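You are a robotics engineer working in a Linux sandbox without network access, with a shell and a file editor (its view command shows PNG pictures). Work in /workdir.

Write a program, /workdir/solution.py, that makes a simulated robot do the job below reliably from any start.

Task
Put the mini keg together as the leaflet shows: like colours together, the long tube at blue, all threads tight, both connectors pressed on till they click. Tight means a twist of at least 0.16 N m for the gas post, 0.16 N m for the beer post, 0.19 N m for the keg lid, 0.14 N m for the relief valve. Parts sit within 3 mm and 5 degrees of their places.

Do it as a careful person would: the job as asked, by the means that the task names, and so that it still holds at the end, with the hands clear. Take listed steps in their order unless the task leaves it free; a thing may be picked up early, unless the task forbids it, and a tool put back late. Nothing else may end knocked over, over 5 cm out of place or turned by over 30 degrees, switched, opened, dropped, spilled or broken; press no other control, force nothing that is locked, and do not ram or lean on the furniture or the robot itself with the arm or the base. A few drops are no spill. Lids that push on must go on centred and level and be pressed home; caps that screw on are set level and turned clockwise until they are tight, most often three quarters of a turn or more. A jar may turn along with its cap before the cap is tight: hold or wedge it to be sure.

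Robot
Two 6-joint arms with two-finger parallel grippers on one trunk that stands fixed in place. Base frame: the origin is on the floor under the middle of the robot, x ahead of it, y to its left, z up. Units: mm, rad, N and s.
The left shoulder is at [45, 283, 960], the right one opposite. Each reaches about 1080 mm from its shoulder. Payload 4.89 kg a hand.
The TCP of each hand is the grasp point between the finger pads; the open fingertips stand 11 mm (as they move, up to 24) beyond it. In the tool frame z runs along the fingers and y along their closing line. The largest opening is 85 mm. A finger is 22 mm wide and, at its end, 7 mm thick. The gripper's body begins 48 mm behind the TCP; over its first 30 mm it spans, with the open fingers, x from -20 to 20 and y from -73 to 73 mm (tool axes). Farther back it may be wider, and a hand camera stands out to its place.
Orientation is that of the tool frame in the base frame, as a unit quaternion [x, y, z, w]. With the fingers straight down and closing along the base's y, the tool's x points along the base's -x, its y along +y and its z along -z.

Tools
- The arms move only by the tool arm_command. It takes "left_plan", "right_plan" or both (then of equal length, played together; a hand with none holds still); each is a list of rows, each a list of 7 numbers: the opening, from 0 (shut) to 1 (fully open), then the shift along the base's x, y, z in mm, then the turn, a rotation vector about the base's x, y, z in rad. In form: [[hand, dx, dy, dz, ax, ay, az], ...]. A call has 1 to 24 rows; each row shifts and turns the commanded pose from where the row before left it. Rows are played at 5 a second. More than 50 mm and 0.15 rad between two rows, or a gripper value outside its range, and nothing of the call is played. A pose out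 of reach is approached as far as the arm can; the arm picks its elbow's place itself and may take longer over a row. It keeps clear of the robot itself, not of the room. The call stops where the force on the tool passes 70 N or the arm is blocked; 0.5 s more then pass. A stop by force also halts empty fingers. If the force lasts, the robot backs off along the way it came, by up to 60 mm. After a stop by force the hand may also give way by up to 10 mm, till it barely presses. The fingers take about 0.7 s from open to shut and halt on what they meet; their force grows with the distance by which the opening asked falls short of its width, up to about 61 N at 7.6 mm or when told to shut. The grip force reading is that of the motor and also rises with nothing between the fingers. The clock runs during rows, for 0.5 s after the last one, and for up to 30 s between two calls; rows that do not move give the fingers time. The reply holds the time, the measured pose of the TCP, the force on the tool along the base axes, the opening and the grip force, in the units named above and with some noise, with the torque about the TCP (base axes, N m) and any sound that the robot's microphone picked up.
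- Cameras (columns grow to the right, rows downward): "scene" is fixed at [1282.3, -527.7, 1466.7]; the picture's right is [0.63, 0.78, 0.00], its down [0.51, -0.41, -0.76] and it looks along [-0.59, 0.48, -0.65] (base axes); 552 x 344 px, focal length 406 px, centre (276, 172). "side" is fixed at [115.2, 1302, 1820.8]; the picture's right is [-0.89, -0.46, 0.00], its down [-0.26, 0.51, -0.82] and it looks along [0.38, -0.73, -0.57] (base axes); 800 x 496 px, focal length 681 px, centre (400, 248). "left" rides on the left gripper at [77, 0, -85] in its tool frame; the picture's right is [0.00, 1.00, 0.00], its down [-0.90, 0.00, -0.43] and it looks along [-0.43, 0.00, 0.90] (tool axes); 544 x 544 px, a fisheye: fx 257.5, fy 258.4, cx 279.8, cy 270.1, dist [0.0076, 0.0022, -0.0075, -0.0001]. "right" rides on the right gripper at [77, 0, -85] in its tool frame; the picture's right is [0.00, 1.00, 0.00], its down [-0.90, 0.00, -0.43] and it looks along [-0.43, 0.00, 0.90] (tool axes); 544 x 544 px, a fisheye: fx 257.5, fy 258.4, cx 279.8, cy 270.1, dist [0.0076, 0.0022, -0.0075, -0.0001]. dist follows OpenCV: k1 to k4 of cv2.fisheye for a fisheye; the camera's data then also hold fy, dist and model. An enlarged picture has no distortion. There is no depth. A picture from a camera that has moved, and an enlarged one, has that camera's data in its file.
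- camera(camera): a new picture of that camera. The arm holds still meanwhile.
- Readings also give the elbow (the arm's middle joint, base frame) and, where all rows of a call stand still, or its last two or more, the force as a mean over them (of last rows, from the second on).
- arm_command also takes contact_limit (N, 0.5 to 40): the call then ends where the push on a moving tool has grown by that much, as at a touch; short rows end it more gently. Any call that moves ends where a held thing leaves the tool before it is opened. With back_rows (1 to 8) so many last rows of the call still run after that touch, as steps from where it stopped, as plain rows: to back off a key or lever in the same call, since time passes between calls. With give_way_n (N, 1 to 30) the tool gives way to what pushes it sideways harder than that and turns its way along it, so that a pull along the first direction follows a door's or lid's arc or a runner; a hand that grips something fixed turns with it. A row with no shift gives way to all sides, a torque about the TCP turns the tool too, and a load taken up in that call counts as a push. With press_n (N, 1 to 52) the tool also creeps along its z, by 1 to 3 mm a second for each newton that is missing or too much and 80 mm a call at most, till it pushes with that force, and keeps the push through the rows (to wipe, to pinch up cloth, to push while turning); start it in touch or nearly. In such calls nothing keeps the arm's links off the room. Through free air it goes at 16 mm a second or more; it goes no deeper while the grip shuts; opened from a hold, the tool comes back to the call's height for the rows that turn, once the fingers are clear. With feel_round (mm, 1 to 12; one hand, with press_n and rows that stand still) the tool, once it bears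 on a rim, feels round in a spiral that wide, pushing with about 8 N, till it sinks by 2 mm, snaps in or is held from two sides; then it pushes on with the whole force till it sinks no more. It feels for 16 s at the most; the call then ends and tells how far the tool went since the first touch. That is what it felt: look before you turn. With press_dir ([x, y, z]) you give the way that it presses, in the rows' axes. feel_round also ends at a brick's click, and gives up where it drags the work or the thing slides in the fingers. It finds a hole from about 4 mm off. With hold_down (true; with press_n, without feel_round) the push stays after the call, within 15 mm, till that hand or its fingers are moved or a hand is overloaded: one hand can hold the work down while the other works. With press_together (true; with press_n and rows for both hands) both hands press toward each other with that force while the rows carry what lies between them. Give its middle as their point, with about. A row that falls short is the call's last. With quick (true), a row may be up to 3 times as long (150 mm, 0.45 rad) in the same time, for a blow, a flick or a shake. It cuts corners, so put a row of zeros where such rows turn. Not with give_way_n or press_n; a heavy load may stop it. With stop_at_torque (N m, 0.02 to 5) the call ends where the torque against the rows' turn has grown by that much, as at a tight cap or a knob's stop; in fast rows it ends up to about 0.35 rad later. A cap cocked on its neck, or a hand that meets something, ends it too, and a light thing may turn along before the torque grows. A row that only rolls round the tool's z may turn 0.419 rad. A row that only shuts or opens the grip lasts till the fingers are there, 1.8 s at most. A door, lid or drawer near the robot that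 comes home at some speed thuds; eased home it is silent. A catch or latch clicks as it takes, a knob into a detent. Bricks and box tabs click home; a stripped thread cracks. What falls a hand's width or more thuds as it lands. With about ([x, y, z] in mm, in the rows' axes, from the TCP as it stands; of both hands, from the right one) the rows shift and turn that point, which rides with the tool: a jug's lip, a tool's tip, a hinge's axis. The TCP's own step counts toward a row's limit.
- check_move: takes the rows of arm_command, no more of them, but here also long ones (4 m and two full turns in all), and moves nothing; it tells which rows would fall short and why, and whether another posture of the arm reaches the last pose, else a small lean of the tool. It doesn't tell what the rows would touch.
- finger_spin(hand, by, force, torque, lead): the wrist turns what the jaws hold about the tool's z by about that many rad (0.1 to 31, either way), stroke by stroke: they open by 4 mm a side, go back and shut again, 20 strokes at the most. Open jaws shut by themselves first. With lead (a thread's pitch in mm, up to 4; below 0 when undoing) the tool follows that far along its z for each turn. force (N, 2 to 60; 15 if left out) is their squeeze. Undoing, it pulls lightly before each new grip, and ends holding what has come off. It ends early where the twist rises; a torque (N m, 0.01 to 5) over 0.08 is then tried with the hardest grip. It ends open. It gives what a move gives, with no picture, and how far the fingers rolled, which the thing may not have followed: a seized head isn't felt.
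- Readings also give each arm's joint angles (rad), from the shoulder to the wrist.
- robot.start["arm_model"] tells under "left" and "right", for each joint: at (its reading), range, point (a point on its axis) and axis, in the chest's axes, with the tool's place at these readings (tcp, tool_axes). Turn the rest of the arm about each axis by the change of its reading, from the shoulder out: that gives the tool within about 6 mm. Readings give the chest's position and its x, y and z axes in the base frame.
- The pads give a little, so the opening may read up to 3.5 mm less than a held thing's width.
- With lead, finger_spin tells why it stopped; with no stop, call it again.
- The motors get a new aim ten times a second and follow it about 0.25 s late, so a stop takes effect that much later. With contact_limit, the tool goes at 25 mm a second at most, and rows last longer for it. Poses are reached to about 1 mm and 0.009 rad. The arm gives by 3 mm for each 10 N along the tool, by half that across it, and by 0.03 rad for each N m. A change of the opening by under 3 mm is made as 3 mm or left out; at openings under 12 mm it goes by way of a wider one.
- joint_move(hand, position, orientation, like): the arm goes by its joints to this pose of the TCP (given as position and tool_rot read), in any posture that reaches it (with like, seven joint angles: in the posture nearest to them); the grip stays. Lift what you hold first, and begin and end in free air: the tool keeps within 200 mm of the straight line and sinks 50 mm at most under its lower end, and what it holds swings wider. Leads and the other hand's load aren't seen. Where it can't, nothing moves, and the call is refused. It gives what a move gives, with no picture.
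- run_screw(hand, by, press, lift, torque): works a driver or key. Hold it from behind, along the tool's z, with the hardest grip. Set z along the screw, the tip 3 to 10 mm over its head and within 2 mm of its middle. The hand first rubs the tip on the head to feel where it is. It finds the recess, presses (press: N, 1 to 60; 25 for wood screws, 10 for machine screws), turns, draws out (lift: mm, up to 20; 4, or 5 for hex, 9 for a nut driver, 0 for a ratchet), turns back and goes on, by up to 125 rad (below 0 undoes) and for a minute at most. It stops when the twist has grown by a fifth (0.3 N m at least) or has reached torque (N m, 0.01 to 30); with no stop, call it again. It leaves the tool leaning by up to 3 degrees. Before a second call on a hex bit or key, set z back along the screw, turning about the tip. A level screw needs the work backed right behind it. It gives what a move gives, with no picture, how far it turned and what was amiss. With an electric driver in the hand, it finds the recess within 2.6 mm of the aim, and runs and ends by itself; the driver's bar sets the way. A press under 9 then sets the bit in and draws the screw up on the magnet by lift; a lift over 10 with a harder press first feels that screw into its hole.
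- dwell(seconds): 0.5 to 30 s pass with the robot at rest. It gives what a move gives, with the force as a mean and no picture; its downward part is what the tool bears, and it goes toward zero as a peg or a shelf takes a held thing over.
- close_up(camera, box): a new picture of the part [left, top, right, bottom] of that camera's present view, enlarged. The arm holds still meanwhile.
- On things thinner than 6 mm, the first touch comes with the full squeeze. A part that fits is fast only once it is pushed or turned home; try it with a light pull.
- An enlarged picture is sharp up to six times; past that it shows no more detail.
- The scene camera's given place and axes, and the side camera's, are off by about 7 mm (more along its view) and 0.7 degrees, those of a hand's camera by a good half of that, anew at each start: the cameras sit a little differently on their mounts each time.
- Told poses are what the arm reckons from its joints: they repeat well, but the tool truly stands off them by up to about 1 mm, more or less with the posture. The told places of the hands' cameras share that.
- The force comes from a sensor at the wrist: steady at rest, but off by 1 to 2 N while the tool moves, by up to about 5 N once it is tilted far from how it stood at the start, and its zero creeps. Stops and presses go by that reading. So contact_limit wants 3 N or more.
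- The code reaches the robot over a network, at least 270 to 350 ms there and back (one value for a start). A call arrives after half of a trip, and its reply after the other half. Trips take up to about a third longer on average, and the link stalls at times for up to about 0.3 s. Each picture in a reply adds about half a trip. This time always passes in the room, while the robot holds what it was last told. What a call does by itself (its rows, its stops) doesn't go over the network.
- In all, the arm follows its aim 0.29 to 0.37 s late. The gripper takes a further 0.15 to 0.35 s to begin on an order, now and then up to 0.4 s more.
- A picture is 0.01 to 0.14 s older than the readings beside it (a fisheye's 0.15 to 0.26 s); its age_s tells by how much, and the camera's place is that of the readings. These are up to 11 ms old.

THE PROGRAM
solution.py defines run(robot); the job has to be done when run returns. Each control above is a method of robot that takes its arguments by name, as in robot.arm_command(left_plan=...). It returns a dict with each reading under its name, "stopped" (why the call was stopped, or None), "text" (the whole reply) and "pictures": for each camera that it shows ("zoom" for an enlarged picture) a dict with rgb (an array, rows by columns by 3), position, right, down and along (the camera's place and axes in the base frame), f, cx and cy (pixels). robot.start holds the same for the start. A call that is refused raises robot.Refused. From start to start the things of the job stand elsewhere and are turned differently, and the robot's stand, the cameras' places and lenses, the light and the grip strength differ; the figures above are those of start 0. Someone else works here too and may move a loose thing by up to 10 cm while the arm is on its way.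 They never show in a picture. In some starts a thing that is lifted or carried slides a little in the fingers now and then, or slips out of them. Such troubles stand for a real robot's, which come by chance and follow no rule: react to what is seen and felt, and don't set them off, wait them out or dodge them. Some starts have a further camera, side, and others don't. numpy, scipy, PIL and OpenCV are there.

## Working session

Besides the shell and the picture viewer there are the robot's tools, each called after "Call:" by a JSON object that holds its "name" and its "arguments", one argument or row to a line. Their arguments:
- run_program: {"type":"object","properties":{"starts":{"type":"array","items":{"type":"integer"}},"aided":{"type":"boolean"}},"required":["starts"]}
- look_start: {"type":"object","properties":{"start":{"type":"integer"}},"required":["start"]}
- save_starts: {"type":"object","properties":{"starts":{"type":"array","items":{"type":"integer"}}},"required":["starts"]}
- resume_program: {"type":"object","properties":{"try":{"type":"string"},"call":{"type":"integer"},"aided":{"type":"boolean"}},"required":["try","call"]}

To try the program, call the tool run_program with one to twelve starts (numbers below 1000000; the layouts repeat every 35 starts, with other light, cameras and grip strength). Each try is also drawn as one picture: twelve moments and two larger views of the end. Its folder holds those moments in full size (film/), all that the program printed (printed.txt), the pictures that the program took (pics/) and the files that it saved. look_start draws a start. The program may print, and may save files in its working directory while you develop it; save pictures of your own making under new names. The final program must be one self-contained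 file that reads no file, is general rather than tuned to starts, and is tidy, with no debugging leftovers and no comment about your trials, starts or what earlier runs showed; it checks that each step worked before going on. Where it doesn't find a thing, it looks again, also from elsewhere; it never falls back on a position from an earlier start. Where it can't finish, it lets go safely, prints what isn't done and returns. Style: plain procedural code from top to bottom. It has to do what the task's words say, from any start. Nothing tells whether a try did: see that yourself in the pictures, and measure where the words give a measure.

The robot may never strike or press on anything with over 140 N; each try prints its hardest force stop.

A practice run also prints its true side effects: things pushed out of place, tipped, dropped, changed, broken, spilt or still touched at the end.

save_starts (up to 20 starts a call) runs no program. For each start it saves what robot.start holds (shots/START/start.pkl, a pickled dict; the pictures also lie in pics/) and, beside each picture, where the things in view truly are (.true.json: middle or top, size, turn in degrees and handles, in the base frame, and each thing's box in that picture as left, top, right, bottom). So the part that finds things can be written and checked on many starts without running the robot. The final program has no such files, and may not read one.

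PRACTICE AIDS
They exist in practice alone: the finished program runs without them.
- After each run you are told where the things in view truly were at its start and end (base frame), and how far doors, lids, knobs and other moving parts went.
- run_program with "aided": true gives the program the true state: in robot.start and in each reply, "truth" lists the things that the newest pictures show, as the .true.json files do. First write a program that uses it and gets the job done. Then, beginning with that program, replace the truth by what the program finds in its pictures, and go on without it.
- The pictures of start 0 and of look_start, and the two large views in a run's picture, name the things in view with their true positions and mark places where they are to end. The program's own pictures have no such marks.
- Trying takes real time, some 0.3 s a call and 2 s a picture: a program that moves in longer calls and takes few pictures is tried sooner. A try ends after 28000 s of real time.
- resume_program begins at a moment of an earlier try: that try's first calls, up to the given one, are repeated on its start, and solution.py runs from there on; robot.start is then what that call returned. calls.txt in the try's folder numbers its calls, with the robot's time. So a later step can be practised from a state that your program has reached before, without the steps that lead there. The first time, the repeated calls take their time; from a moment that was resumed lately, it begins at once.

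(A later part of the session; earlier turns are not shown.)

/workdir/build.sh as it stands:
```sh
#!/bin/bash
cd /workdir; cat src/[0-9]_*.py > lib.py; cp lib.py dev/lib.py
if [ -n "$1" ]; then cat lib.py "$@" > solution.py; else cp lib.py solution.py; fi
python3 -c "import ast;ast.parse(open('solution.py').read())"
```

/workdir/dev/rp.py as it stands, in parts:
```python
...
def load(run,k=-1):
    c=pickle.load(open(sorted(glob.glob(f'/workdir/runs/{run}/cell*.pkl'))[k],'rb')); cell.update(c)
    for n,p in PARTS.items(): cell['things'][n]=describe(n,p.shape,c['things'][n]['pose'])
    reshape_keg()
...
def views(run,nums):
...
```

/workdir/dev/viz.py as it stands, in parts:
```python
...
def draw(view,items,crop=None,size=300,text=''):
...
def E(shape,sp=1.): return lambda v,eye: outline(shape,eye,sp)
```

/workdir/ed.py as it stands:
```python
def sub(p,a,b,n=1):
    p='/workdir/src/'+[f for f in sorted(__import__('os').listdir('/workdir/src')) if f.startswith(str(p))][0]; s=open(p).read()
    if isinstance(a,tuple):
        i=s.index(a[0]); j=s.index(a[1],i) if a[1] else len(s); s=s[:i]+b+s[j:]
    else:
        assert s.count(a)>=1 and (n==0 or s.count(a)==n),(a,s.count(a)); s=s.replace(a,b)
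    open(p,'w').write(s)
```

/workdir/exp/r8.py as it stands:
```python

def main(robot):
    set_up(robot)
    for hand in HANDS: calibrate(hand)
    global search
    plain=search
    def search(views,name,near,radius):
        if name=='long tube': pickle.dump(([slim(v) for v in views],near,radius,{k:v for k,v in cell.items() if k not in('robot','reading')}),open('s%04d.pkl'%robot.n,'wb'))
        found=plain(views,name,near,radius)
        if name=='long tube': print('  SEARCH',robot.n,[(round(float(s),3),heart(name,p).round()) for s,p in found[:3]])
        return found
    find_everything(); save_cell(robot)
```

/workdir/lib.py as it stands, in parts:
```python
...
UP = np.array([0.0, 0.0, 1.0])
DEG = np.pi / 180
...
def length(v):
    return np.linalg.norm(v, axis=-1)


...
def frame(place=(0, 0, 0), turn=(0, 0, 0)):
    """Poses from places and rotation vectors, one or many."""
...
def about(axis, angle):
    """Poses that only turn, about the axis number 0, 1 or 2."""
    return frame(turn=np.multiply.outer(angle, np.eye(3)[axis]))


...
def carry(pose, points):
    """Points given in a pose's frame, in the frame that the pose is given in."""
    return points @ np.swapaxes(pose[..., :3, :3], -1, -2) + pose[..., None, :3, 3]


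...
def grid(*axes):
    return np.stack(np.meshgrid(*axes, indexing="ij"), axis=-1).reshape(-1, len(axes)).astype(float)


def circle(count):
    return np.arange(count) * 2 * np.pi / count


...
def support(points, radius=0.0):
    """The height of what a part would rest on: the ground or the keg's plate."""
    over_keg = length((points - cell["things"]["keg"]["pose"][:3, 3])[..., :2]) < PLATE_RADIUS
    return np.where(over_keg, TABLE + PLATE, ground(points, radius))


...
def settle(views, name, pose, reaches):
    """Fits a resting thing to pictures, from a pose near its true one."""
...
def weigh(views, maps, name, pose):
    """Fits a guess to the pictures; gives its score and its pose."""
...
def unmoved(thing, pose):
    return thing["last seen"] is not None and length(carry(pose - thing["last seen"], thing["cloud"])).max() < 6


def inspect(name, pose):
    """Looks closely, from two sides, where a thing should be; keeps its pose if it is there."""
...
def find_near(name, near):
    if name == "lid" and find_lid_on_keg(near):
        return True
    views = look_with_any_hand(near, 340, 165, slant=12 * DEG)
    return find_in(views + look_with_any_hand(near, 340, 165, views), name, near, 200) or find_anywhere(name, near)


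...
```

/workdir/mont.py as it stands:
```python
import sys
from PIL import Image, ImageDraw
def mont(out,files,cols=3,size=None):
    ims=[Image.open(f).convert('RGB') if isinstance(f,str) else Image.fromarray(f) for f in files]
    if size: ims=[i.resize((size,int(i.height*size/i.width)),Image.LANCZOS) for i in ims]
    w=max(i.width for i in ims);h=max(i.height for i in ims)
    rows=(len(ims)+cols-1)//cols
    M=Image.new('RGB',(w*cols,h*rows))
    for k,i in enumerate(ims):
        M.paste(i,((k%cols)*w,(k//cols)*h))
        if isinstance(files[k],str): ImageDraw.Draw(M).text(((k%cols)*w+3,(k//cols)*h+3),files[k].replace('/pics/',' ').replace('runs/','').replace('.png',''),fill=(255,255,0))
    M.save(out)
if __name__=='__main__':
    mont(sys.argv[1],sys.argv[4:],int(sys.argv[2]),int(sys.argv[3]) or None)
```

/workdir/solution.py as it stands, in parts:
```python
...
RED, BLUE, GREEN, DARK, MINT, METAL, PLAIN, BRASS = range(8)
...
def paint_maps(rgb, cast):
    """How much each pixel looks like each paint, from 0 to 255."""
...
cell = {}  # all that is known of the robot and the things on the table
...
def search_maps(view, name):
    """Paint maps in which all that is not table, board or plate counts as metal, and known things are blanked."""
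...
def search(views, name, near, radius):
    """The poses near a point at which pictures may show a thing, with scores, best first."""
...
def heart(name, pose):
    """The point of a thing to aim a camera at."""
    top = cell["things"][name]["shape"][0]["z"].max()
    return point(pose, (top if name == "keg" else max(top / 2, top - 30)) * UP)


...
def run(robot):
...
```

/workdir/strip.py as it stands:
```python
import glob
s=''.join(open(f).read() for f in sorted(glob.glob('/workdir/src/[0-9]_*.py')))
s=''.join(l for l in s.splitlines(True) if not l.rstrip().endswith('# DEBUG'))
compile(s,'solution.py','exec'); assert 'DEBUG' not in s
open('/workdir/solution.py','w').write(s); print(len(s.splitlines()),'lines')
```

View /workdir/pics/m180.png

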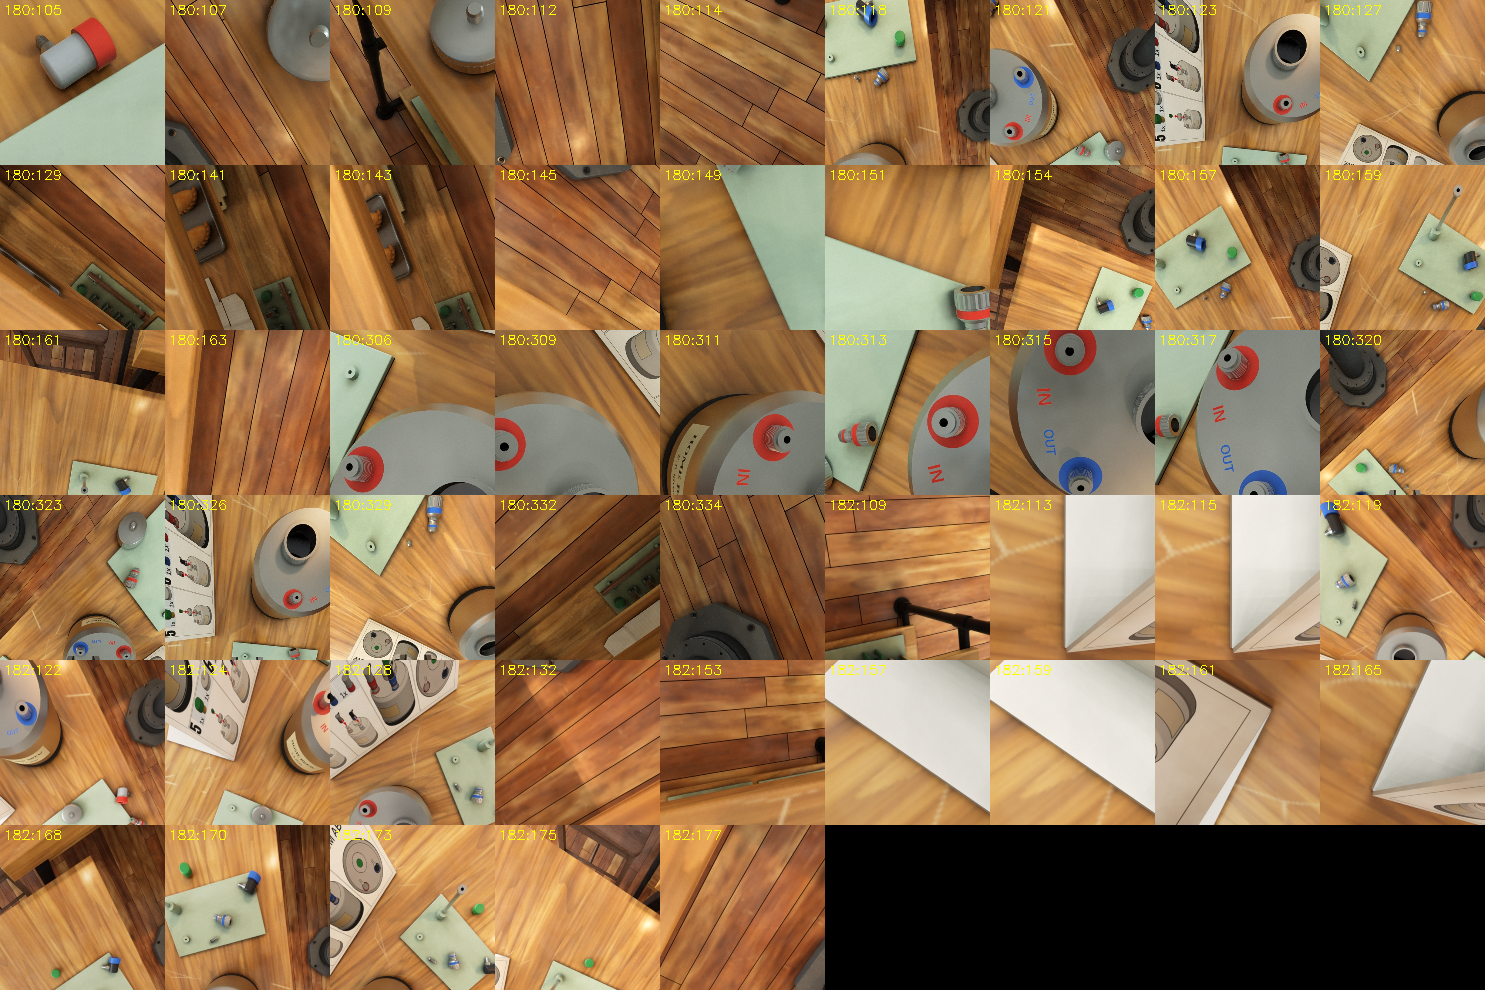

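```bash
cd /workdir; sed -i "s/name=='long tube'/name in('gas poppet','short tube')/g" exp/r8.py; ./build.sh exp/common.py exp/r8.py
```

```text
(no output)
```

Call:
{"name": "run_program", "arguments": {
  "starts": [180,182],
  "aided": true
}}

```text
start 180: the program ran to its end; ended at 343 s after 157 calls; force stops 0; side effects: none; picture: runs/048_start180/film.png
truly, at the start (base frame, mm): mini keg middle [805.0, 85.0, 817.0], turned -136.0 degrees; short dip tube middle [894.0, 369.0, 770.0], turned 43.0 degrees; poppet middle [864.0, 414.0, 754.0], turned -158.0 degrees; long dip tube middle [862.0, -318.0, 819.0], turned -90.0 degrees; poppet middle [805.0, -179.0, 755.0], turned 85.0 degrees; gas post middle [727.0, 267.0, 762.0], turned -148.0 degrees; gas connector middle [772.0, 440.0, 751.0], turned 109.0 degrees; beer post middle [745.0, -169.0, 753.0], turned 127.0 degrees; beer connector middle [739.0, -316.0, 760.0], turned -122.0 degrees; keg lid middle [644.0, 313.0, 762.0], turned -81.0 degrees; relief valve middle [677.0, -242.0, 762.0], turned 105.0 degrees; gas fitting board middle [781.0, 330.0, 753.0], turned -86.0 degrees; beer fitting board middle [772.0, -279.0, 762.0], turned -90.0 degrees
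truly, at the end (base frame, mm): mini keg middle [805.0, 85.0, 817.0], turned -136.0 degrees; short dip tube middle [894.0, 369.0, 770.0], turned 43.0 degrees; poppet middle [864.0, 414.0, 754.0], turned -158.0 degrees; long dip tube middle [862.0, -318.0, 819.0], turned -90.0 degrees; poppet middle [805.0, -179.0, 755.0], turned 85.0 degrees; gas post middle [727.0, 267.0, 762.0], turned -148.0 degrees; gas connector middle [772.0, 440.0, 751.0], turned 109.0 degrees; beer post middle [745.0, -169.0, 753.0], turned 127.0 degrees; beer connector middle [739.0, -316.0, 760.0], turned -122.0 degrees; keg lid middle [644.0, 313.0, 762.0], turned -81.0 degrees; relief valve middle [677.0, -242.0, 762.0], turned 105.0 degrees; gas fitting board middle [781.0, 330.0, 753.0], turned -86.0 degrees; kitchen scale tare button middle [365.0, -664.0, 839.0], slid to -0.0 (shut 0.0, open 2.0); kitchen scale middle [420.0, -750.0, 829.0], turned 180.0 degrees; sponge middle [660.0, -690.0, 836.0], turned 0.0 degrees; pizza box left back ear middle [763.0, 295.0, 386.0], turned to 0.0 degrees (shut 90.0, open 0.0)
truly, parts that move: kitchen scale tare button slides from 0 (shut) to 2 (open) mm: -0 at the start, -0 to -0 on the way, -0 at the end; pizza box left back ear turns from 90 (shut) to 0 (open) degrees: 0 at the start, 0 to 0 on the way, 0 at the end

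start 182: the program ran to its end; ended at 434 s after 200 calls; force stops 0; side effects: none; picture: runs/048_start182/film.png
truly, at the start (base frame, mm): mini keg middle [845.0, 4.0, 817.0], turned 162.0 degrees; short dip tube middle [933.0, 378.0, 770.0], turned 53.0 degrees; poppet middle [908.0, 361.0, 754.0], turned -80.0 degrees; long dip tube middle [943.0, -278.0, 819.0], turned -85.0 degrees; poppet middle [862.0, -184.0, 754.0], turned 108.0 degrees; gas post middle [706.0, 372.0, 756.0], turned 124.0 degrees; gas connector middle [703.0, 281.0, 755.0], turned -177.0 degrees; beer post middle [824.0, -230.0, 763.0], turned -21.0 degrees; beer connector middle [741.0, -305.0, 760.0], turned -21.0 degrees; keg lid middle [861.0, 248.0, 764.0], turned 76.0 degrees; relief valve middle [891.0, -362.0, 753.0], turned 150.0 degrees; gas fitting board middle [853.0, 301.0, 753.0], turned -83.0 degrees; sponge middle [710.0, -690.0, 836.0], turned 0.0 degrees; beer fitting board middle [850.0, -246.0, 762.0], turned -85.0 degrees; kitchen scale tare button middle [415.0, -664.0, 839.0], slid to -0.0 (shut 0.0, open 2.0)
truly, at the end (base frame, mm): mini keg middle [845.0, 4.0, 817.0], turned 162.0 degrees; short dip tube middle [933.0, 378.0, 770.0], turned 53.0 degrees; poppet middle [908.0, 361.0, 754.0], turned -80.0 degrees; long dip tube middle [943.0, -278.0, 819.0], turned -85.0 degrees; poppet middle [862.0, -184.0, 754.0], turned 108.0 degrees; gas post middle [706.0, 372.0, 756.0], turned 124.0 degrees; gas connector middle [703.0, 281.0, 755.0], turned -177.0 degrees; beer post middle [824.0, -230.0, 763.0], turned -21.0 degrees; beer connector middle [741.0, -305.0, 760.0], turned -21.0 degrees; keg lid middle [861.0, 248.0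, 764.0], turned 76.0 degrees; relief valve middle [891.0, -362.0, 753.0], turned 150.0 degrees; gas fitting board middle [853.0, 301.0, 753.0], turned -83.0 degrees; kitchen scale tare button middle [415.0, -664.0, 839.0], slid to -0.0 (shut 0.0, open 2.0); mini keg leaflet middle [1149.0, -30.0, 873.0], turned -77.0 degrees; kitchen scale middle [470.0, -750.0, 829.0], turned 180.0 degrees
truly, parts that move: kitchen scale tare button slides from 0 (shut) to 2 (open) mm: -0 at the start, -0 to -0 on the way, -0 at the end
```

```bash
cd /workdir; python3 strip.py; for r in 180 182; do sed -E 's/np.float64//g; s/array//g' runs/048_start$r/log.txt | tail -n +9 | head -24 | cut -c1-170; done
```

```text
2348 lines
  inspect beer poppet [(0.28), (0.03), (0.01)] 0.43 [ 805.06 -179.72  755.05] 0.5
  inspect gas connector [(0.25)] 0.25 [773.34 430.19 754.83] -0.1
  inspect gas post [(0.36)] 0.43 [726.96 266.19 761.3 ] -1.4
  inspect lid [(0.2)] 0.27 [644.07 312.27 761.63] -0.4
  SEARCH 71 [(0.2, ([894., 367., 770.])), (0.141, ([509., 224., 743.])), (0.09, ([538., 342., 749.]))]
  SEARCH 75 [(0.309, ([894., 368., 770.])), (0.053, ([873., 405., 749.])), (0.024, ([871., 397., 768.]))]
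  inspect short tube [(0.31), (0.05), (0.02)] 0.4 [893.9  367.57 769.45] -1.0
  SEARCH 75 [(0.184, ([862., 416., 754.])), (0.06, ([765., 407., 751.])), (0.031, ([1046.,  256.,  747.]))]
  SEARCH 79 [(0.095, ([862., 418., 755.])), (0.021, ([830., 409., 744.])), (0.018, ([807., 407., 743.]))]
  inspect gas poppet [(0.1), (0.02), (0.02)] 0.19 [861.46 417.72 754.76] 0.2
  SEARCH 83 [(0.046, ([829., 406., 750.])), (0.027, ([770., 410., 745.])), (0.021, ([734., 402., 744.]))]
  SEARCH 94 [(0.053, ([563.,  90., 743.])), (0.051, ([810., 245., 762.])), (0.044, ([ 696., -201.,  745.]))]
  SEARCH 99 [(0.06, ([555.,  33., 750.])), (0.054, ([580., 115., 744.])), (0.038, ([556.,  65., 751.]))]
  SEARCH 103 [(0.046, ([869., 249., 753.])), (0.034, ([841., 248., 750.])), (0.018, ([798., 248., 760.]))]
  SEARCH 108 [(0.021, ([ 698., -203.,  752.])), (0.021, ([ 737., -195.,  747.])), (0.012, ([ 684., -229.,  756.]))]
  SEARCH 112 [(0.028, ([ 840., -201.,  749.])), (0.025, ([ 785., -201.,  749.])), (0.017, ([ 753., -198.,  741.]))]
  SEARCH 120 [(0.072, ([ 597., -463.,  750.])), (0.063, ([ 737., -196.,  756.])), (0.053, ([ 534., -418.,  755.]))]
  SEARCH 124 [(0.077, ([ 592., -512.,  754.])), (0.017, ([ 592., -410.,  750.])), (0.013, ([ 595., -461.,  747.]))]
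  inspect gas poppet [(0.08), (0.02), (0.01)] 0.17 [ 592.4  -511.74  754.14] -0.4
  SEARCH 128 [(0.097, ([ 534., -474.,  743.])), (0.063, ([ 540., -494.,  750.])), (0.047, ([ 577., -534.,  749.]))]
  inspect gas poppet [(0.1), (0.06), (0.05)] 0.17 [ 534.57 -473.98  743.68] -2.4
  SEARCH 132 [(0.013, ([ 737., -195.,  754.])), (0.012, ([ 694., -203.,  754.])), (0.007, ([ 716., -203.,  753.]))]
  SEARCH 136 [(0.049, ([ 560., -466.,  750.])), (0.038, ([ 518., -472.,  755.])), (0.021, ([ 571., -370.,  756.]))]
  SEARCH 140 [(0.069, ([ 575., -227.,  755.])), (0.046, ([ 571., -208.,  749.])), (0.012, ([ 638., -206.,  755.]))]
  inspect beer poppet [(0.23)] 0.33 [ 862.45 -184.34  753.45] -0.5
  inspect gas connector [(0.25)] 0.27 [709.95 274.37 758.34] -0.4
  inspect gas post [(0.31), (0.01)] 0.34 [706.52 371.57 756.3 ] 0.4
  inspect lid [(0.2)] 0.25 [861.59 248.16 764.33] -0.1
  SEARCH 71 [(0.139, ([934., 377., 769.])), (0.107, ([917., 367., 756.])), (0.077, ([1064.,  164.,  750.]))]
  SEARCH 75 [(0.244, ([934., 377., 771.])), (0.065, ([921., 368., 756.])), (0.021, ([905., 366., 768.]))]
  inspect short tube [(0.24), (0.07), (0.02)] 0.33 [933.72 377.03 770.8 ] 0.3
  SEARCH 75 [(0.093, ([894., 357., 753.])), (0.066, ([1062.,  163.,  749.])), (0.054, ([574., 248., 754.]))]
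  SEARCH 79 [(0.116, ([894., 358., 754.])), (0.056, ([917., 354., 753.]))]
  inspect gas poppet [(0.12), (0.06)] 0.23 [894.25 357.5  753.68] -0.4
  SEARCH 83 [(0.055, ([1044.,  158.,  749.])), (0.054, ([1075.,  164.,  747.])), (0.053, ([1095.,  170.,  750.]))]
  SEARCH 87 [(0.119, ([524., 205., 746.])), (0.045, ([627., 239., 747.])), (0.044, ([605., 275., 754.]))]
  inspect gas poppet [(0.12), (0.05), (0.04)] 0.18 [524.35 205.42 746.36] -1.2
  SEARCH 91 [(0.098, ([477., 170., 747.])), (0.047, ([541., 243., 745.])), (0.034, ([499., 211., 752.]))]
  inspect gas poppet [(0.1), (0.05), (0.03)] 0.17 [476.98 169.7  746.5 ] -0.8
  SEARCH 95 [(0.062, ([631., 293., 744.])), (0.049, ([579., 211., 745.])), (0.023, ([626., 253., 750.]))]
  SEARCH 106 [(0.117, ([609., 103., 750.])), (0.107, ([573., -99., 751.])), (0.107, ([ 557., -115.,  746.]))]
  SEARCH 111 [(0.054, ([546., 108., 754.])), (0.042, ([599., 160., 750.])), (0.027, ([599.,  67., 756.]))]
  SEARCH 116 [(0.137, ([622., -76., 747.])), (0.109, ([ 578., -157.,  758.])), (0.04, ([ 570., -131.,  749.]))]
  inspect gas poppet [(0.14), (0.11), (0.04)] 0.19 [622.57 -75.78 747.24] 0.1
  SEARCH 120 [(0.081, ([ 613., -132.,  753.])), (0.043, ([ 603., -103.,  755.])), (0.006, ([634., -12., 748.]))]
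  inspect gas poppet [(0.08), (0.04), (0.01)] 0.13 [ 612.81 -132.48  751.9 ] -2.6
  SEARCH 124 [(0.152, ([ 610., -101.,  748.])), (0.104, ([ 568., -174.,  751.])), (0.092, ([602., -80., 750.]))]
  inspect gas poppet [(0.15), (0.1), (0.09)] 0.18 [ 610.19 -100.96  748.04] 2.2
```

```bash
cd /workdir; cat > dev/x2.py <<'E'
from rp import *
import sys
def get(run,k):
    V,near,radius,c=pickle.load(open(f'/workdir/runs/{run}/s{k:04d}.pkl','rb')); cell.update(c)
    for v in V: v['maps']=paint_maps(v['rgb'],v['cast'])
    return V,near,radius
if __name__=='__main__':
  T=[]
  for run in('048_start180','048_start182'):
    V,near,radius=get(run,79); n='gas poppet'; f=search(V,n,near,radius); print([(round(s,3),heart(n,p).round(),p[:3,2].round(2)) for s,p in f[:3]])
    for v in V:
        m=search_maps(v,n)
        T.append(draw(v,[(E(cell['things'][n]['shape'],1),f[0][1])],None,380,run[-3:]))
        T.append(cv2.resize(cv2.cvtColor((m[METAL]*255).astype(np.uint8),cv2.COLOR_GRAY2BGR),(380,380)))
  mont('/workdir/pics/x2.png',T,4)
E
cd dev; export OMP_NUM_THREADS=1 OPENBLAS_NUM_THREADS=1; python3 x2.py; cat viz.py | head -30
```

```text
[(np.float64(0.095), array([862., 418., 755.]), array([-0., -0.,  1.])), (np.float64(0.021), array([830., 409., 744.]), array([1.  , 0.06, 0.  ])), (np.float64(0.018), array([807., 407., 743.]), array([ 1.  ,  0.07, -0.02]))]
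[(np.float64(0.116), array([894., 358., 754.]), array([0.98, 0.2 , 0.02])), (np.float64(0.056), array([917., 354., 753.]), array([-0.53,  0.84,  0.14]))]
import sys; sys.path.insert(0,'/workdir/dev')
from lib import *
import lib,pickle,time
from mont import mont
np.set_printoptions(precision=2,suppress=True,linewidth=200)
def draw(view,items,crop=None,size=300,text=''):
    im=view['rgb'].astype(np.uint8)
    uvs=[project(view,carry(p,e(view,point(inverse(p),view['pose'][:3,3]))[0])) for e,p in items]
    if crop is None: lo=np.zeros(2); s=size/max(im.shape[:2])
    else:
        uv=uvs[0]; c=(uv.max(0)+uv.min(0))/2; h=(uv.max(0)-uv.min(0)).max()/2*crop; lo=c-h; s=size/(2*h)
    im=cv2.warpAffine(im,np.array([[s,0,-lo[0]*s],[0,s,-lo[1]*s]]),(size,size),flags=cv2.INTER_CUBIC)
    for uv in uvs:
        for u in (uv-lo)*s:
            if abs(u).max()<1e4: cv2.circle(im,(int(u[0]*16),int(u[1]*16)),10,(0,255,255),-1,cv2.LINE_AA,4)
    cv2.putText(im,text,(2,12),0,.42,(255,255,255),1,cv2.LINE_AA)
    return im
def E(shape,sp=1.): return lambda v,eye: outline(shape,eye,sp)
```

View /workdir/pics/x2.png

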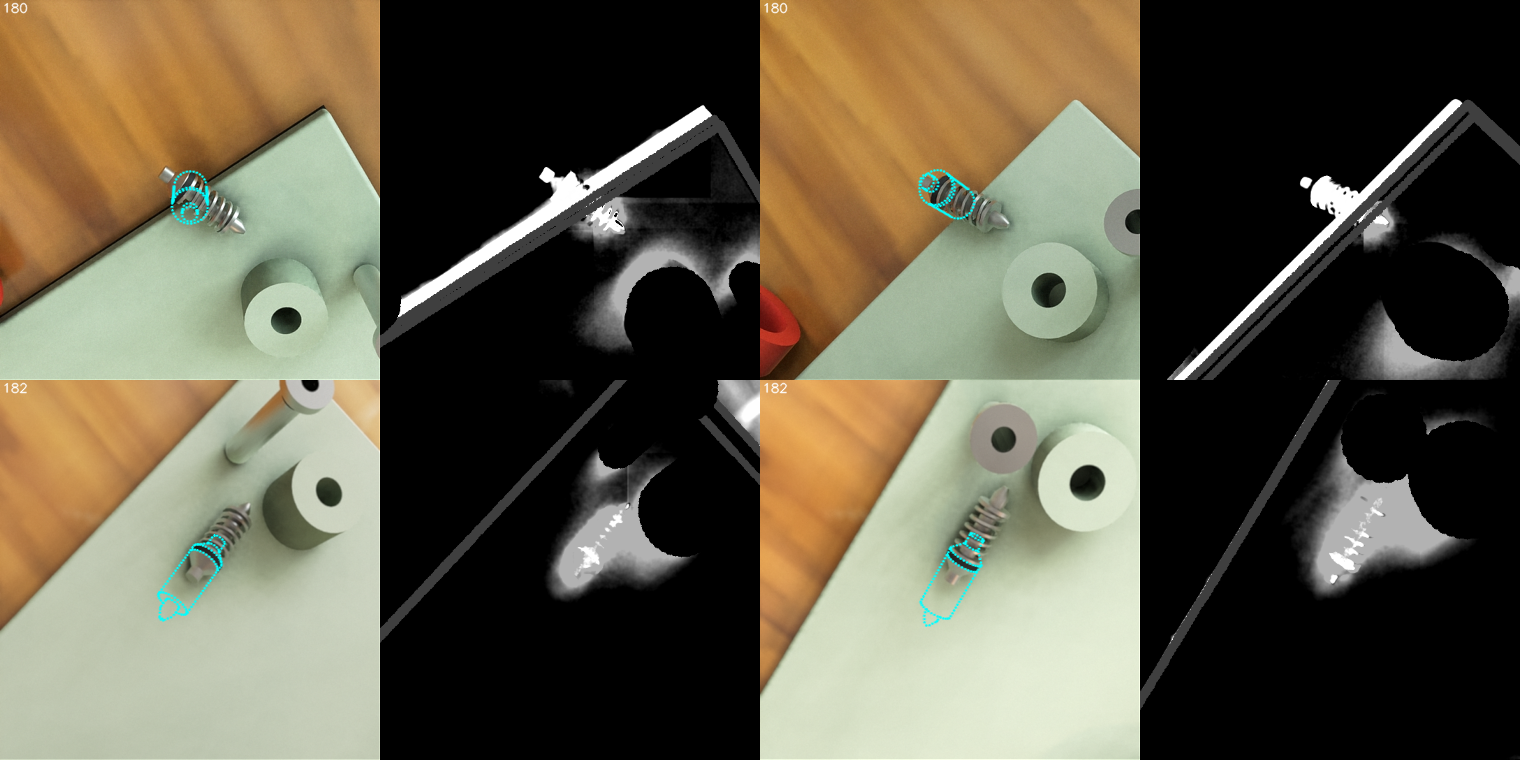

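```bash
cd /workdir; sed -n 75,175p src/2_fit.py; grep -n "^def ground\b" -A26 src/*.py | cut -d- -f3-; grep -n "^def grid" -A6 src/*.py| cut -d- -f3-; ls runs/04[035]_start*/keep*.pkl | wc -l
```

```text
# ---------------------------------------------------------------- fitting shapes to pictures

def find_edges(view, edges, pose, reach, nudge):
    """Looks across each expected edge for the real one: points, normals, misses in mm, strengths."""
    points, tangents, across, paints = edges(view, point(inverse(pose), view["pose"][:3, 3]))
    if not len(points):
        return points, points[:, :2], points[:, 0], points[:, 0]
    points = carry(pose, points)
    pixels = project(view, points)
    tangent = unit(project(view, points + 0.1 * tangents @ pose[:3, :3].T) - pixels)
    normal = tangent[:, ::-1] * [1, -1]
    normal *= np.where(dot(project(view, points + 0.1 * across @ pose[:3, :3].T) - pixels, normal) < 0, -1, 1)[:, None]
    scale = pixels_per_mm(view, points.mean(axis=0))
    step = max(reach * scale / 10, 0.5)
    steps = np.arange(-12, 13) * step
    lines = (pixels + nudge * scale)[:, None] + steps[:, None] * normal[:, None]
    colours = sample_blurred(view["rgb"], lines, 0.8 * max(step, 1))
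    change = length(colours[:, 3:-1] - colours[:, 1:-3]) / (colours[:, 2:-2].mean(axis=2) + 60) / min(step, 1)
    maps = np.stack([sample(layer, lines) for layer in view["maps"]]) / np.float32(255)
    each = np.arange(len(points))
    gate = np.zeros_like(change)
    known = (paints < METAL) & (paints[:, :1] != paints[:, 1:])
    for side, sign in ((0, 1), (1, -1)):
        layer = np.pad(maps[np.minimum(paints[:, side], METAL), each], ((0, 0), (1, 1)), mode="edge")
        gate = np.maximum(gate, known[:, side, None] * ramp(sign * (layer[:, :-6] - layer[:, 6:]), -0.05, 0.4))
    gate[~known.any(axis=1)] = 0.6
    peaks = (change[:, 1:-1] >= change[:, :-2]) & (change[:, 1:-1] >= change[:, 2:])
    free = sample(view["free"], lines)
    strength = (gate * change / (change + 0.12))[:, 1:-1] * peaks * free[:, 3:-3]
    best = np.argmax(strength * np.exp(-0.5 * (np.arange(-9, 10) / 7) ** 2), axis=1)
    before, top, after = (change[each, best + k] for k in range(3))
    finer = np.clip(0.5 * (after - before) / np.maximum(2 * top - before - after, 1e-6), -0.5, 0.5)
    seen = free[:, 12] > 0
    return points[seen], normal[seen], ((best - 9 + finer) * step / scale)[seen], strength[each, best][seen]


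def edge_scores(views, edges, poses, reach, damping):
    """For each pose, the share of its edges that the pictures show right there; with damping, few edges count less."""
    scores = np.zeros(len(poses))
    for view, (index, pose) in itertools.product(views, enumerate(poses)):
        _, _, miss, strength = find_edges(view, edges, pose, reach, 0)
        scores[index] += np.sum(strength * np.exp(-4.1 * (miss / reach) ** 2)) / (len(miss) + damping)
    return scores / len(views)


def fit(views, edges, pose, middle, spread, reaches):
    """Moves a pose till its edges lie on those of the pictures; gives it, and how well they do (0 to 1).

    spread tells how far the pose may be off: shifts of its point `middle` and turns, in its own axes.
    Each picture may be nudged a little, as the told places of the cameras are not exact.
    """
    start = pose
    nudges = np.zeros((len(views), 2))
    doubts = [max(0.1, 0.004 * (length(view["pose"][:3, 3] - point(pose, middle)) - 190)) for view in views]
    stiffness = 1 / np.square(np.concatenate([spread, np.repeat(doubts, 2) if len(views) > 1 else (1e-3, 1e-3)]))
    for reach in np.repeat(reaches, 2):
        pivot = point(pose, middle)
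        slopes, misses, weights, matches = [], [], [], []
        for number, view in enumerate(views):
            points, normal, miss, strength = find_edges(view, edges, pose, reach, nudges[number])
            if len(points) < 10:
                continue
            axes = pose[:3, :3].T[:, None]
            motions = np.concatenate([axes + 0 * points, np.cross(axes, points - pivot)])
            scale = pixels_per_mm(view, points.mean(axis=0))
            slope = np.zeros((len(points), len(stiffness)))
            slope[:, :6] = dot(project(view, points + 1e-3 * motions) - project(view, points), normal).T * 1e3 / scale
            slope[:, 6 + 2 * number:8 + 2 * number] = normal
            slopes.append(slope)
            misses.append(miss)
            weights.append(strength ** 2 * 4000 / max(len(points), 60))
            matches.append(strength * np.exp(-0.5 * (miss / max(0.25, 0.8 / scale)) ** 2))
        if not slopes:
            return start, 0.0
        slope, miss, weight = np.concatenate(slopes), np.concatenate(misses), np.concatenate(weights)
        gone = np.concatenate([(pivot - point(start, middle)) @ pose[:3, :3], turn_between(start, pose) @ pose[:3, :3],
                               nudges.ravel()])
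        change = np.zeros(len(stiffness))
        for width in (1, 0.6, 0.4, 0.3, 0.3):
            trust = weight / (1 + ((miss - slope @ change) / (width * reach)) ** 2) ** 2
            change = np.linalg.solve((slope.T * trust) @ slope + np.diag(stiffness),
                                     slope.T @ (trust * miss) - stiffness * gone)
        pose = pose @ frame(middle + change[:3], change[3:6]) @ frame(-middle)
        nudges += change[6:].reshape(-1, 2)
    return pose, float(np.mean(np.concatenate(matches)))
src/3_robot.py:81:def ground(points, radius=0.0):
    """The height of the table or board under points."""
    raised = np.zeros(np.shape(points)[:-1], bool)
    for board in cell["boards"]:
        raised = raised | (depth_in(board, BOARD_SIZE, points) > -radius)
    return TABLE + BOARD_SIZE[2] * raised


def support(points, radius=0.0):
    """The height of what a part would rest on: the ground or the keg's plate."""
    over_keg = length((points - cell["things"]["keg"]["pose"][:3, 3])[..., :2]) < PLATE_RADIUS
    return np.where(over_keg, TABLE + PLATE, ground(points, radius))


def known_clouds(without):
    """Points on all that stands on the table, but for some things. A missing part counts where it was last seen."""
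    clouds = list(cell["fixtures"])
    for name, thing in cell["things"].items():
        pose = thing["last seen"] if thing["pose"] is None else thing["pose"]
        if pose is not None and name not in (*without, *cell["fitted"], cell["held"]):
            clouds.append(carry(pose, thing["cloud"]))
    return clouds


def obstacles(hand, without=()):
    """A search tree of points on everything that a hand has to keep off."""
    idle = tool_pose(OTHER[hand])
src/1_base.py:79:def grid(*axes):
    return np.stack(np.meshgrid(*axes, indexing="ij"), axis=-1).reshape(-1, len(axes)).astype(float)


def circle(count):
    return np.arange(count) * 2 * np.pi / count

3835
```

```bash
cd /workdir; cat > dev/x3.py <<'E'
from x2 import *
def all_round(name,pose):
    half=cell["things"][name]["shape"][0]["z"].max()/2
    spots=heart(name,pose)+grid(*[(-12,-6,0,6,12)]*2,[0])
    spots=spots[length(spots-heart(name,pose))<14]
    spots[:,2]=support(spots,4)
    lying=frame(spots+5*UP)[:,None]@about(2,circle(12))@about(1,np.pi/2)
    upright=frame(spots+half*UP)[:,None]@about(1,np.array([0,np.pi]))
    return np.concatenate([lying,upright],axis=1).reshape(-1,4,4)@frame(-half*UP)
for run in('048_start180','048_start182'):
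    for f in sorted(glob.glob(f'/workdir/runs/{run}/s0*.pkl')):
        k=int(f[-8:-4]); V,near,radius=get(run,k); n='gas poppet'
        if len(V)!=2 or k<79: continue
        f=search(V,n,near,radius)
        if not f or f[0][0]<.06: continue
        m=settle(V,n,f[0][1],(1.5,.7))[1]; t=time.time(); maps=[search_maps(v,n) for v in V]
        R=sorted((weigh(V,maps,n,p) for p in all_round(n,f[0][1])),key=lambda r:-r[0]); s,p=R[0]; p,m2=settle(V,n,p,(1.5,.7))
        print(run[-3:],k,'%.2f -> %.2f'%(f[0][0]+m,s+m2),heart(n,p).round(),p[:3,2].round(2),len(R),'good',sum(r[0]>.9*s for r in R),'%.1fs'%(time.time()-t),flush=True)
E
cd dev; export OMP_NUM_THREADS=1 OPENBLAS_NUM_THREADS=1; timeout 560 python3 x3.py
```

```text
180 79 0.29 -> 0.55 [864. 414. 752.] [-0.38  0.92  0.02] 294 good 1 4.9s
180 124 0.24 -> 0.25 [ 592. -512.  754.] [ 0.  0. -1.] 294 good 2 4.6s
180 128 0.27 -> 0.39 [ 528. -464.  746.] [-0.    0.94  0.33] 294 good 1 4.4s
180 140 0.24 -> 0.35 [ 574. -232.  745.] [-0.02 -1.   -0.04] 294 good 1 4.2s
180 153 0.31 -> 0.48 [863. 413. 753.] [-0.37  0.92 -0.1 ] 294 good 1 4.8s
182 79 0.35 -> 0.49 [908. 360. 753.] [-0.98 -0.18  0.09] 294 good 3 4.7s
182 87 0.30 -> 0.33 [523. 206. 745.] [-0.92  0.01  0.39] 294 good 2 3.6s
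182 91 0.26 -> 0.29 [466. 176. 743.] [-0.78  0.58  0.23] 294 good 1 4.0s
182 95 0.23 -> 0.23 [631. 293. 744.] [-0.07  0.98  0.19] 294 good 3 4.7s
182 116 0.33 -> 0.36 [634. -81. 746.] [-0.96 -0.02 -0.29] 294 good 1 4.9s
182 120 0.21 -> 0.32 [ 614. -140.  754.] [ 0. -0. -1.] 294 good 4 4.9s
182 124 0.33 -> 0.38 [618. -99. 744.] [ 0.44 -0.85  0.29] 294 good 4 4.8s
182 128 0.31 -> 0.34 [ 608. -159.  754.] [-0. -0. -1.] 294 good 2 4.3s
182 146 0.47 -> 0.48 [ 639. -173.  745.] [0.97 0.25 0.  ] 294 good 3 3.2s
182 150 0.20 -> 0.36 [ 575. -203.  741.] [-0.01 -1.    0.04] 294 good 1 5.1s
182 158 0.30 -> 0.33 [ 588. -368.  747.] [-0.59  0.6   0.54] 294 good 3 4.8s
182 162 0.22 -> 0.23 [ 561. -344.  744.] [ 0.   -1.   -0.01] 294 good 3 5.2s
182 166 0.27 -> 0.32 [ 608. -348.  743.] [-0.    1.    0.04] 294 good 2 4.7s
182 170 0.28 -> 0.28 [ 635. -307.  745.] [0.07 0.94 0.32] 294 good 1 4.7s
182 183 0.27 -> 0.39 [558. 210. 744.] [ 0.9   0.44 -0.07] 294 good 1 4.4s
182 191 0.33 -> 0.53 [908. 360. 752.] [-0.98 -0.14  0.12] 294 good 2 5.4s
```

```bash
cd /workdir; python3 - <<'E'
from ed import sub
sub(4,'''    return thing["last seen"] is not None and length(carry(pose - thing["last seen"], thing["cloud"])).max() < 6
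''','''    """Whether a thing, at a pose, fills the room in which it was last seen."""
    if thing["last seen"] is None:
        return False
    return cKDTree(carry(thing["last seen"], thing["cloud"])).query(carry(pose, thing["cloud"]))[0].max() < 5


def try_all_round(views, name, pose):
    """The merit and pose of the best of all ways in which a poppet may rest near a pose. So many trials cost some merit."""
    half = cell["things"][name]["shape"][0]["z"].max() / 2
    shifts = grid(*[np.arange(-12, 13, 6)] * 2, [0])
    spots = heart(name, pose) + shifts[length(shifts) < 14]
    spots[:, 2] = support(spots, 4)
    lying = frame(spots + 5 * UP)[:, None] @ about(2, circle(12)) @ about(1, np.pi / 2)
    upright = frame(spots + half * UP)[:, None] @ about(1, circle(2))
    trials = np.concatenate([lying, upright], axis=1).reshape(-1, 4, 4) @ frame(-half * UP)
    maps = [search_maps(view, name) for view in views]
    score, pose = max((weigh(views, maps, name, trial) for trial in trials), key=lambda found: found[0])
    pose, match = settle(views, name, pose, (1.5, 0.7))
    print("  all round", round(score, 2), round(match, 2), heart(name, pose))  # DEBUG
    return score + match - 0.05, pose
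''')
sub(4,'''        if length(heart(name, pose) - target) < 0.6 * radius:
            if found[0][0] + match > (0.28 if name == "keg" and unmoved(thing, pose) else 0.38) * thing["clarity"]:
''','''        merit = found[0][0] + match
        if thing["kind"] == "poppet" and merit < 0.44:
            merit, pose = max((merit, pose), try_all_round(views, name, pose), key=lambda result: result[0])
        if length(heart(name, pose) - target) < 0.6 * radius:
            if merit > (0.28 if unmoved(thing, pose) else 0.38) * thing["clarity"]:
''')
sub(9,'''        found = find_near(name, spot + (25, 25, 0))
''','''        found = find_near(name, spot + (25, 25, 0))
    if not found and thing["last seen"] is not None:
        found = inspect(name, thing["last seen"])
''')
sub(9,'''        print("  DROPPED")  # DEBUG
''','''        print("  DROPPED")  # DEBUG
        print(f"The {name} has left the fingers.")
''')
sub(6,'''        print("  SLIPPED")  # DEBUG
''','''        print("  SLIPPED")  # DEBUG
        print(f"The {name} has slid in the fingers.")
''')
sub(8,'''    print("  twist", name, round(reached, 2), count)  # DEBUG
''','''    print(f"The {name} has taken a twist of {reached:.2f} N m.")
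''')
sub(8,'for count in range(65):','for count in range(65):')
E
./build.sh; python3 strip.py; cat > dev/x4.py <<'E'
from x2 import *
import rp
def trial(V,n,P):
    it=iter(V*3); lib.look_with_any_hand=lambda *a,**k:[next(it)]
    print(n,'->',inspect(n,P),None if cell['things'][n]['pose'] is None else heart(n,cell['things'][n]['pose']).round())
for run,k in(('048_start180',79),('048_start182',79),('048_start180',128),('048_start182',183)):
    V,near,radius=get(run,k); n='gas poppet'; trial(V,n,cell['things'][n]['pose'])
load('047_start174'); rp.index=lambda run:{n:('right',85,0) for n in range(999)}
n='long tube'; trial(views('046_start174',(145,147)),n,cell['things'][n]['pose'])
# keg: same place with a turn of 3 / 10 degrees, and shifts
k=cell['things']['keg']
print([unmoved(k,k['pose']@frame((d,0,0),(0,0,a*DEG))) for d,a in((0,0),(3,0),(0,3),(0,10),(8,0),(0,90))])
E
cd dev; export OMP_NUM_THREADS=1 OPENBLAS_NUM_THREADS=1; python3 x4.py 2>&1 | sed -E 's/np.float64//g'; grep -n "not at" ../src/*.py | cut -c1-160
```

```text
2374 lines
  inspect gas poppet [(0.1), (0.02), (0.02)] 0.19 [861.46 417.72 754.76] 0.2
  all round 0.19 0.37 [863.54 413.8  752.23]
gas poppet -> True [864. 414. 754.]
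  inspect gas poppet [(0.12), (0.06)] 0.23 [894.25 357.5  753.68] -0.4
  all round 0.2 0.3 [908.46 360.45 753.25]
gas poppet -> True [908. 360. 754.]
  inspect gas poppet [(0.1), (0.06), (0.05)] 0.17 [ 534.57 -473.98  743.68] -2.4
  all round 0.13 0.19 [ 534.74 -469.19  746.21]
  inspect gas poppet [(0.14), (0.14), (0.06)] 0.21 [ 574.73 -442.51  743.65] -2.2
  all round 0.14 0.18 [ 575.99 -445.79  745.61]
gas poppet -> False None
  inspect gas poppet [(0.07), (0.04), (0.04)] 0.2 [557.29 202.77 742.3 ] -5.0
  all round 0.08 0.16 [558.75 207.46 746.42]
gas poppet -> False None
  inspect long tube [(0.12), (0.01), (0.01)] 0.22 [ 864.2  -408.39  858.75] -1.3
long tube -> True [ 864. -408.  860.]
[np.True_, np.True_, np.True_, np.False_, np.False_, np.False_]
../src/3_robot.py:411:            "failed": [], "not at": [], "put at": []}
../src/4_find.py:286:    if any(length(heart(name, pose) - place) < 6 for place in thing["not at"]):
../src/6_handle.py:50:        thing["not at"].append(heart(name, thing["pose"]))
../src/9_run.py:29:        thing["not at"].clear()
```

```bash
cd /workdir; export OMP_NUM_THREADS=1 OPENBLAS_NUM_THREADS=1; timeout 550 python3 dev/fake.py 024_start23/cell0085.pkl 2>&1 | tail -2; python3 strip.py; cp solution.py dev/sol_049.py; grep -n "print(" solution.py; awk 'length>125' solution.py | wc -l
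```

```text
The keg is put together.
sim time 679.7000000000018
2374 lines
1679:        print(f"The {name} has slid in the fingers.")
2095:    print(f"The {name} has taken a twist of {reached:.2f} N m.")
2168:        print(f"The {name} has left the fingers.")
2371:        print("The keg is put together.")
2373:        print(f"Stopped: {trouble}. Not done: {', '.join(remaining) or 'putting the keg back'}.")
0
```

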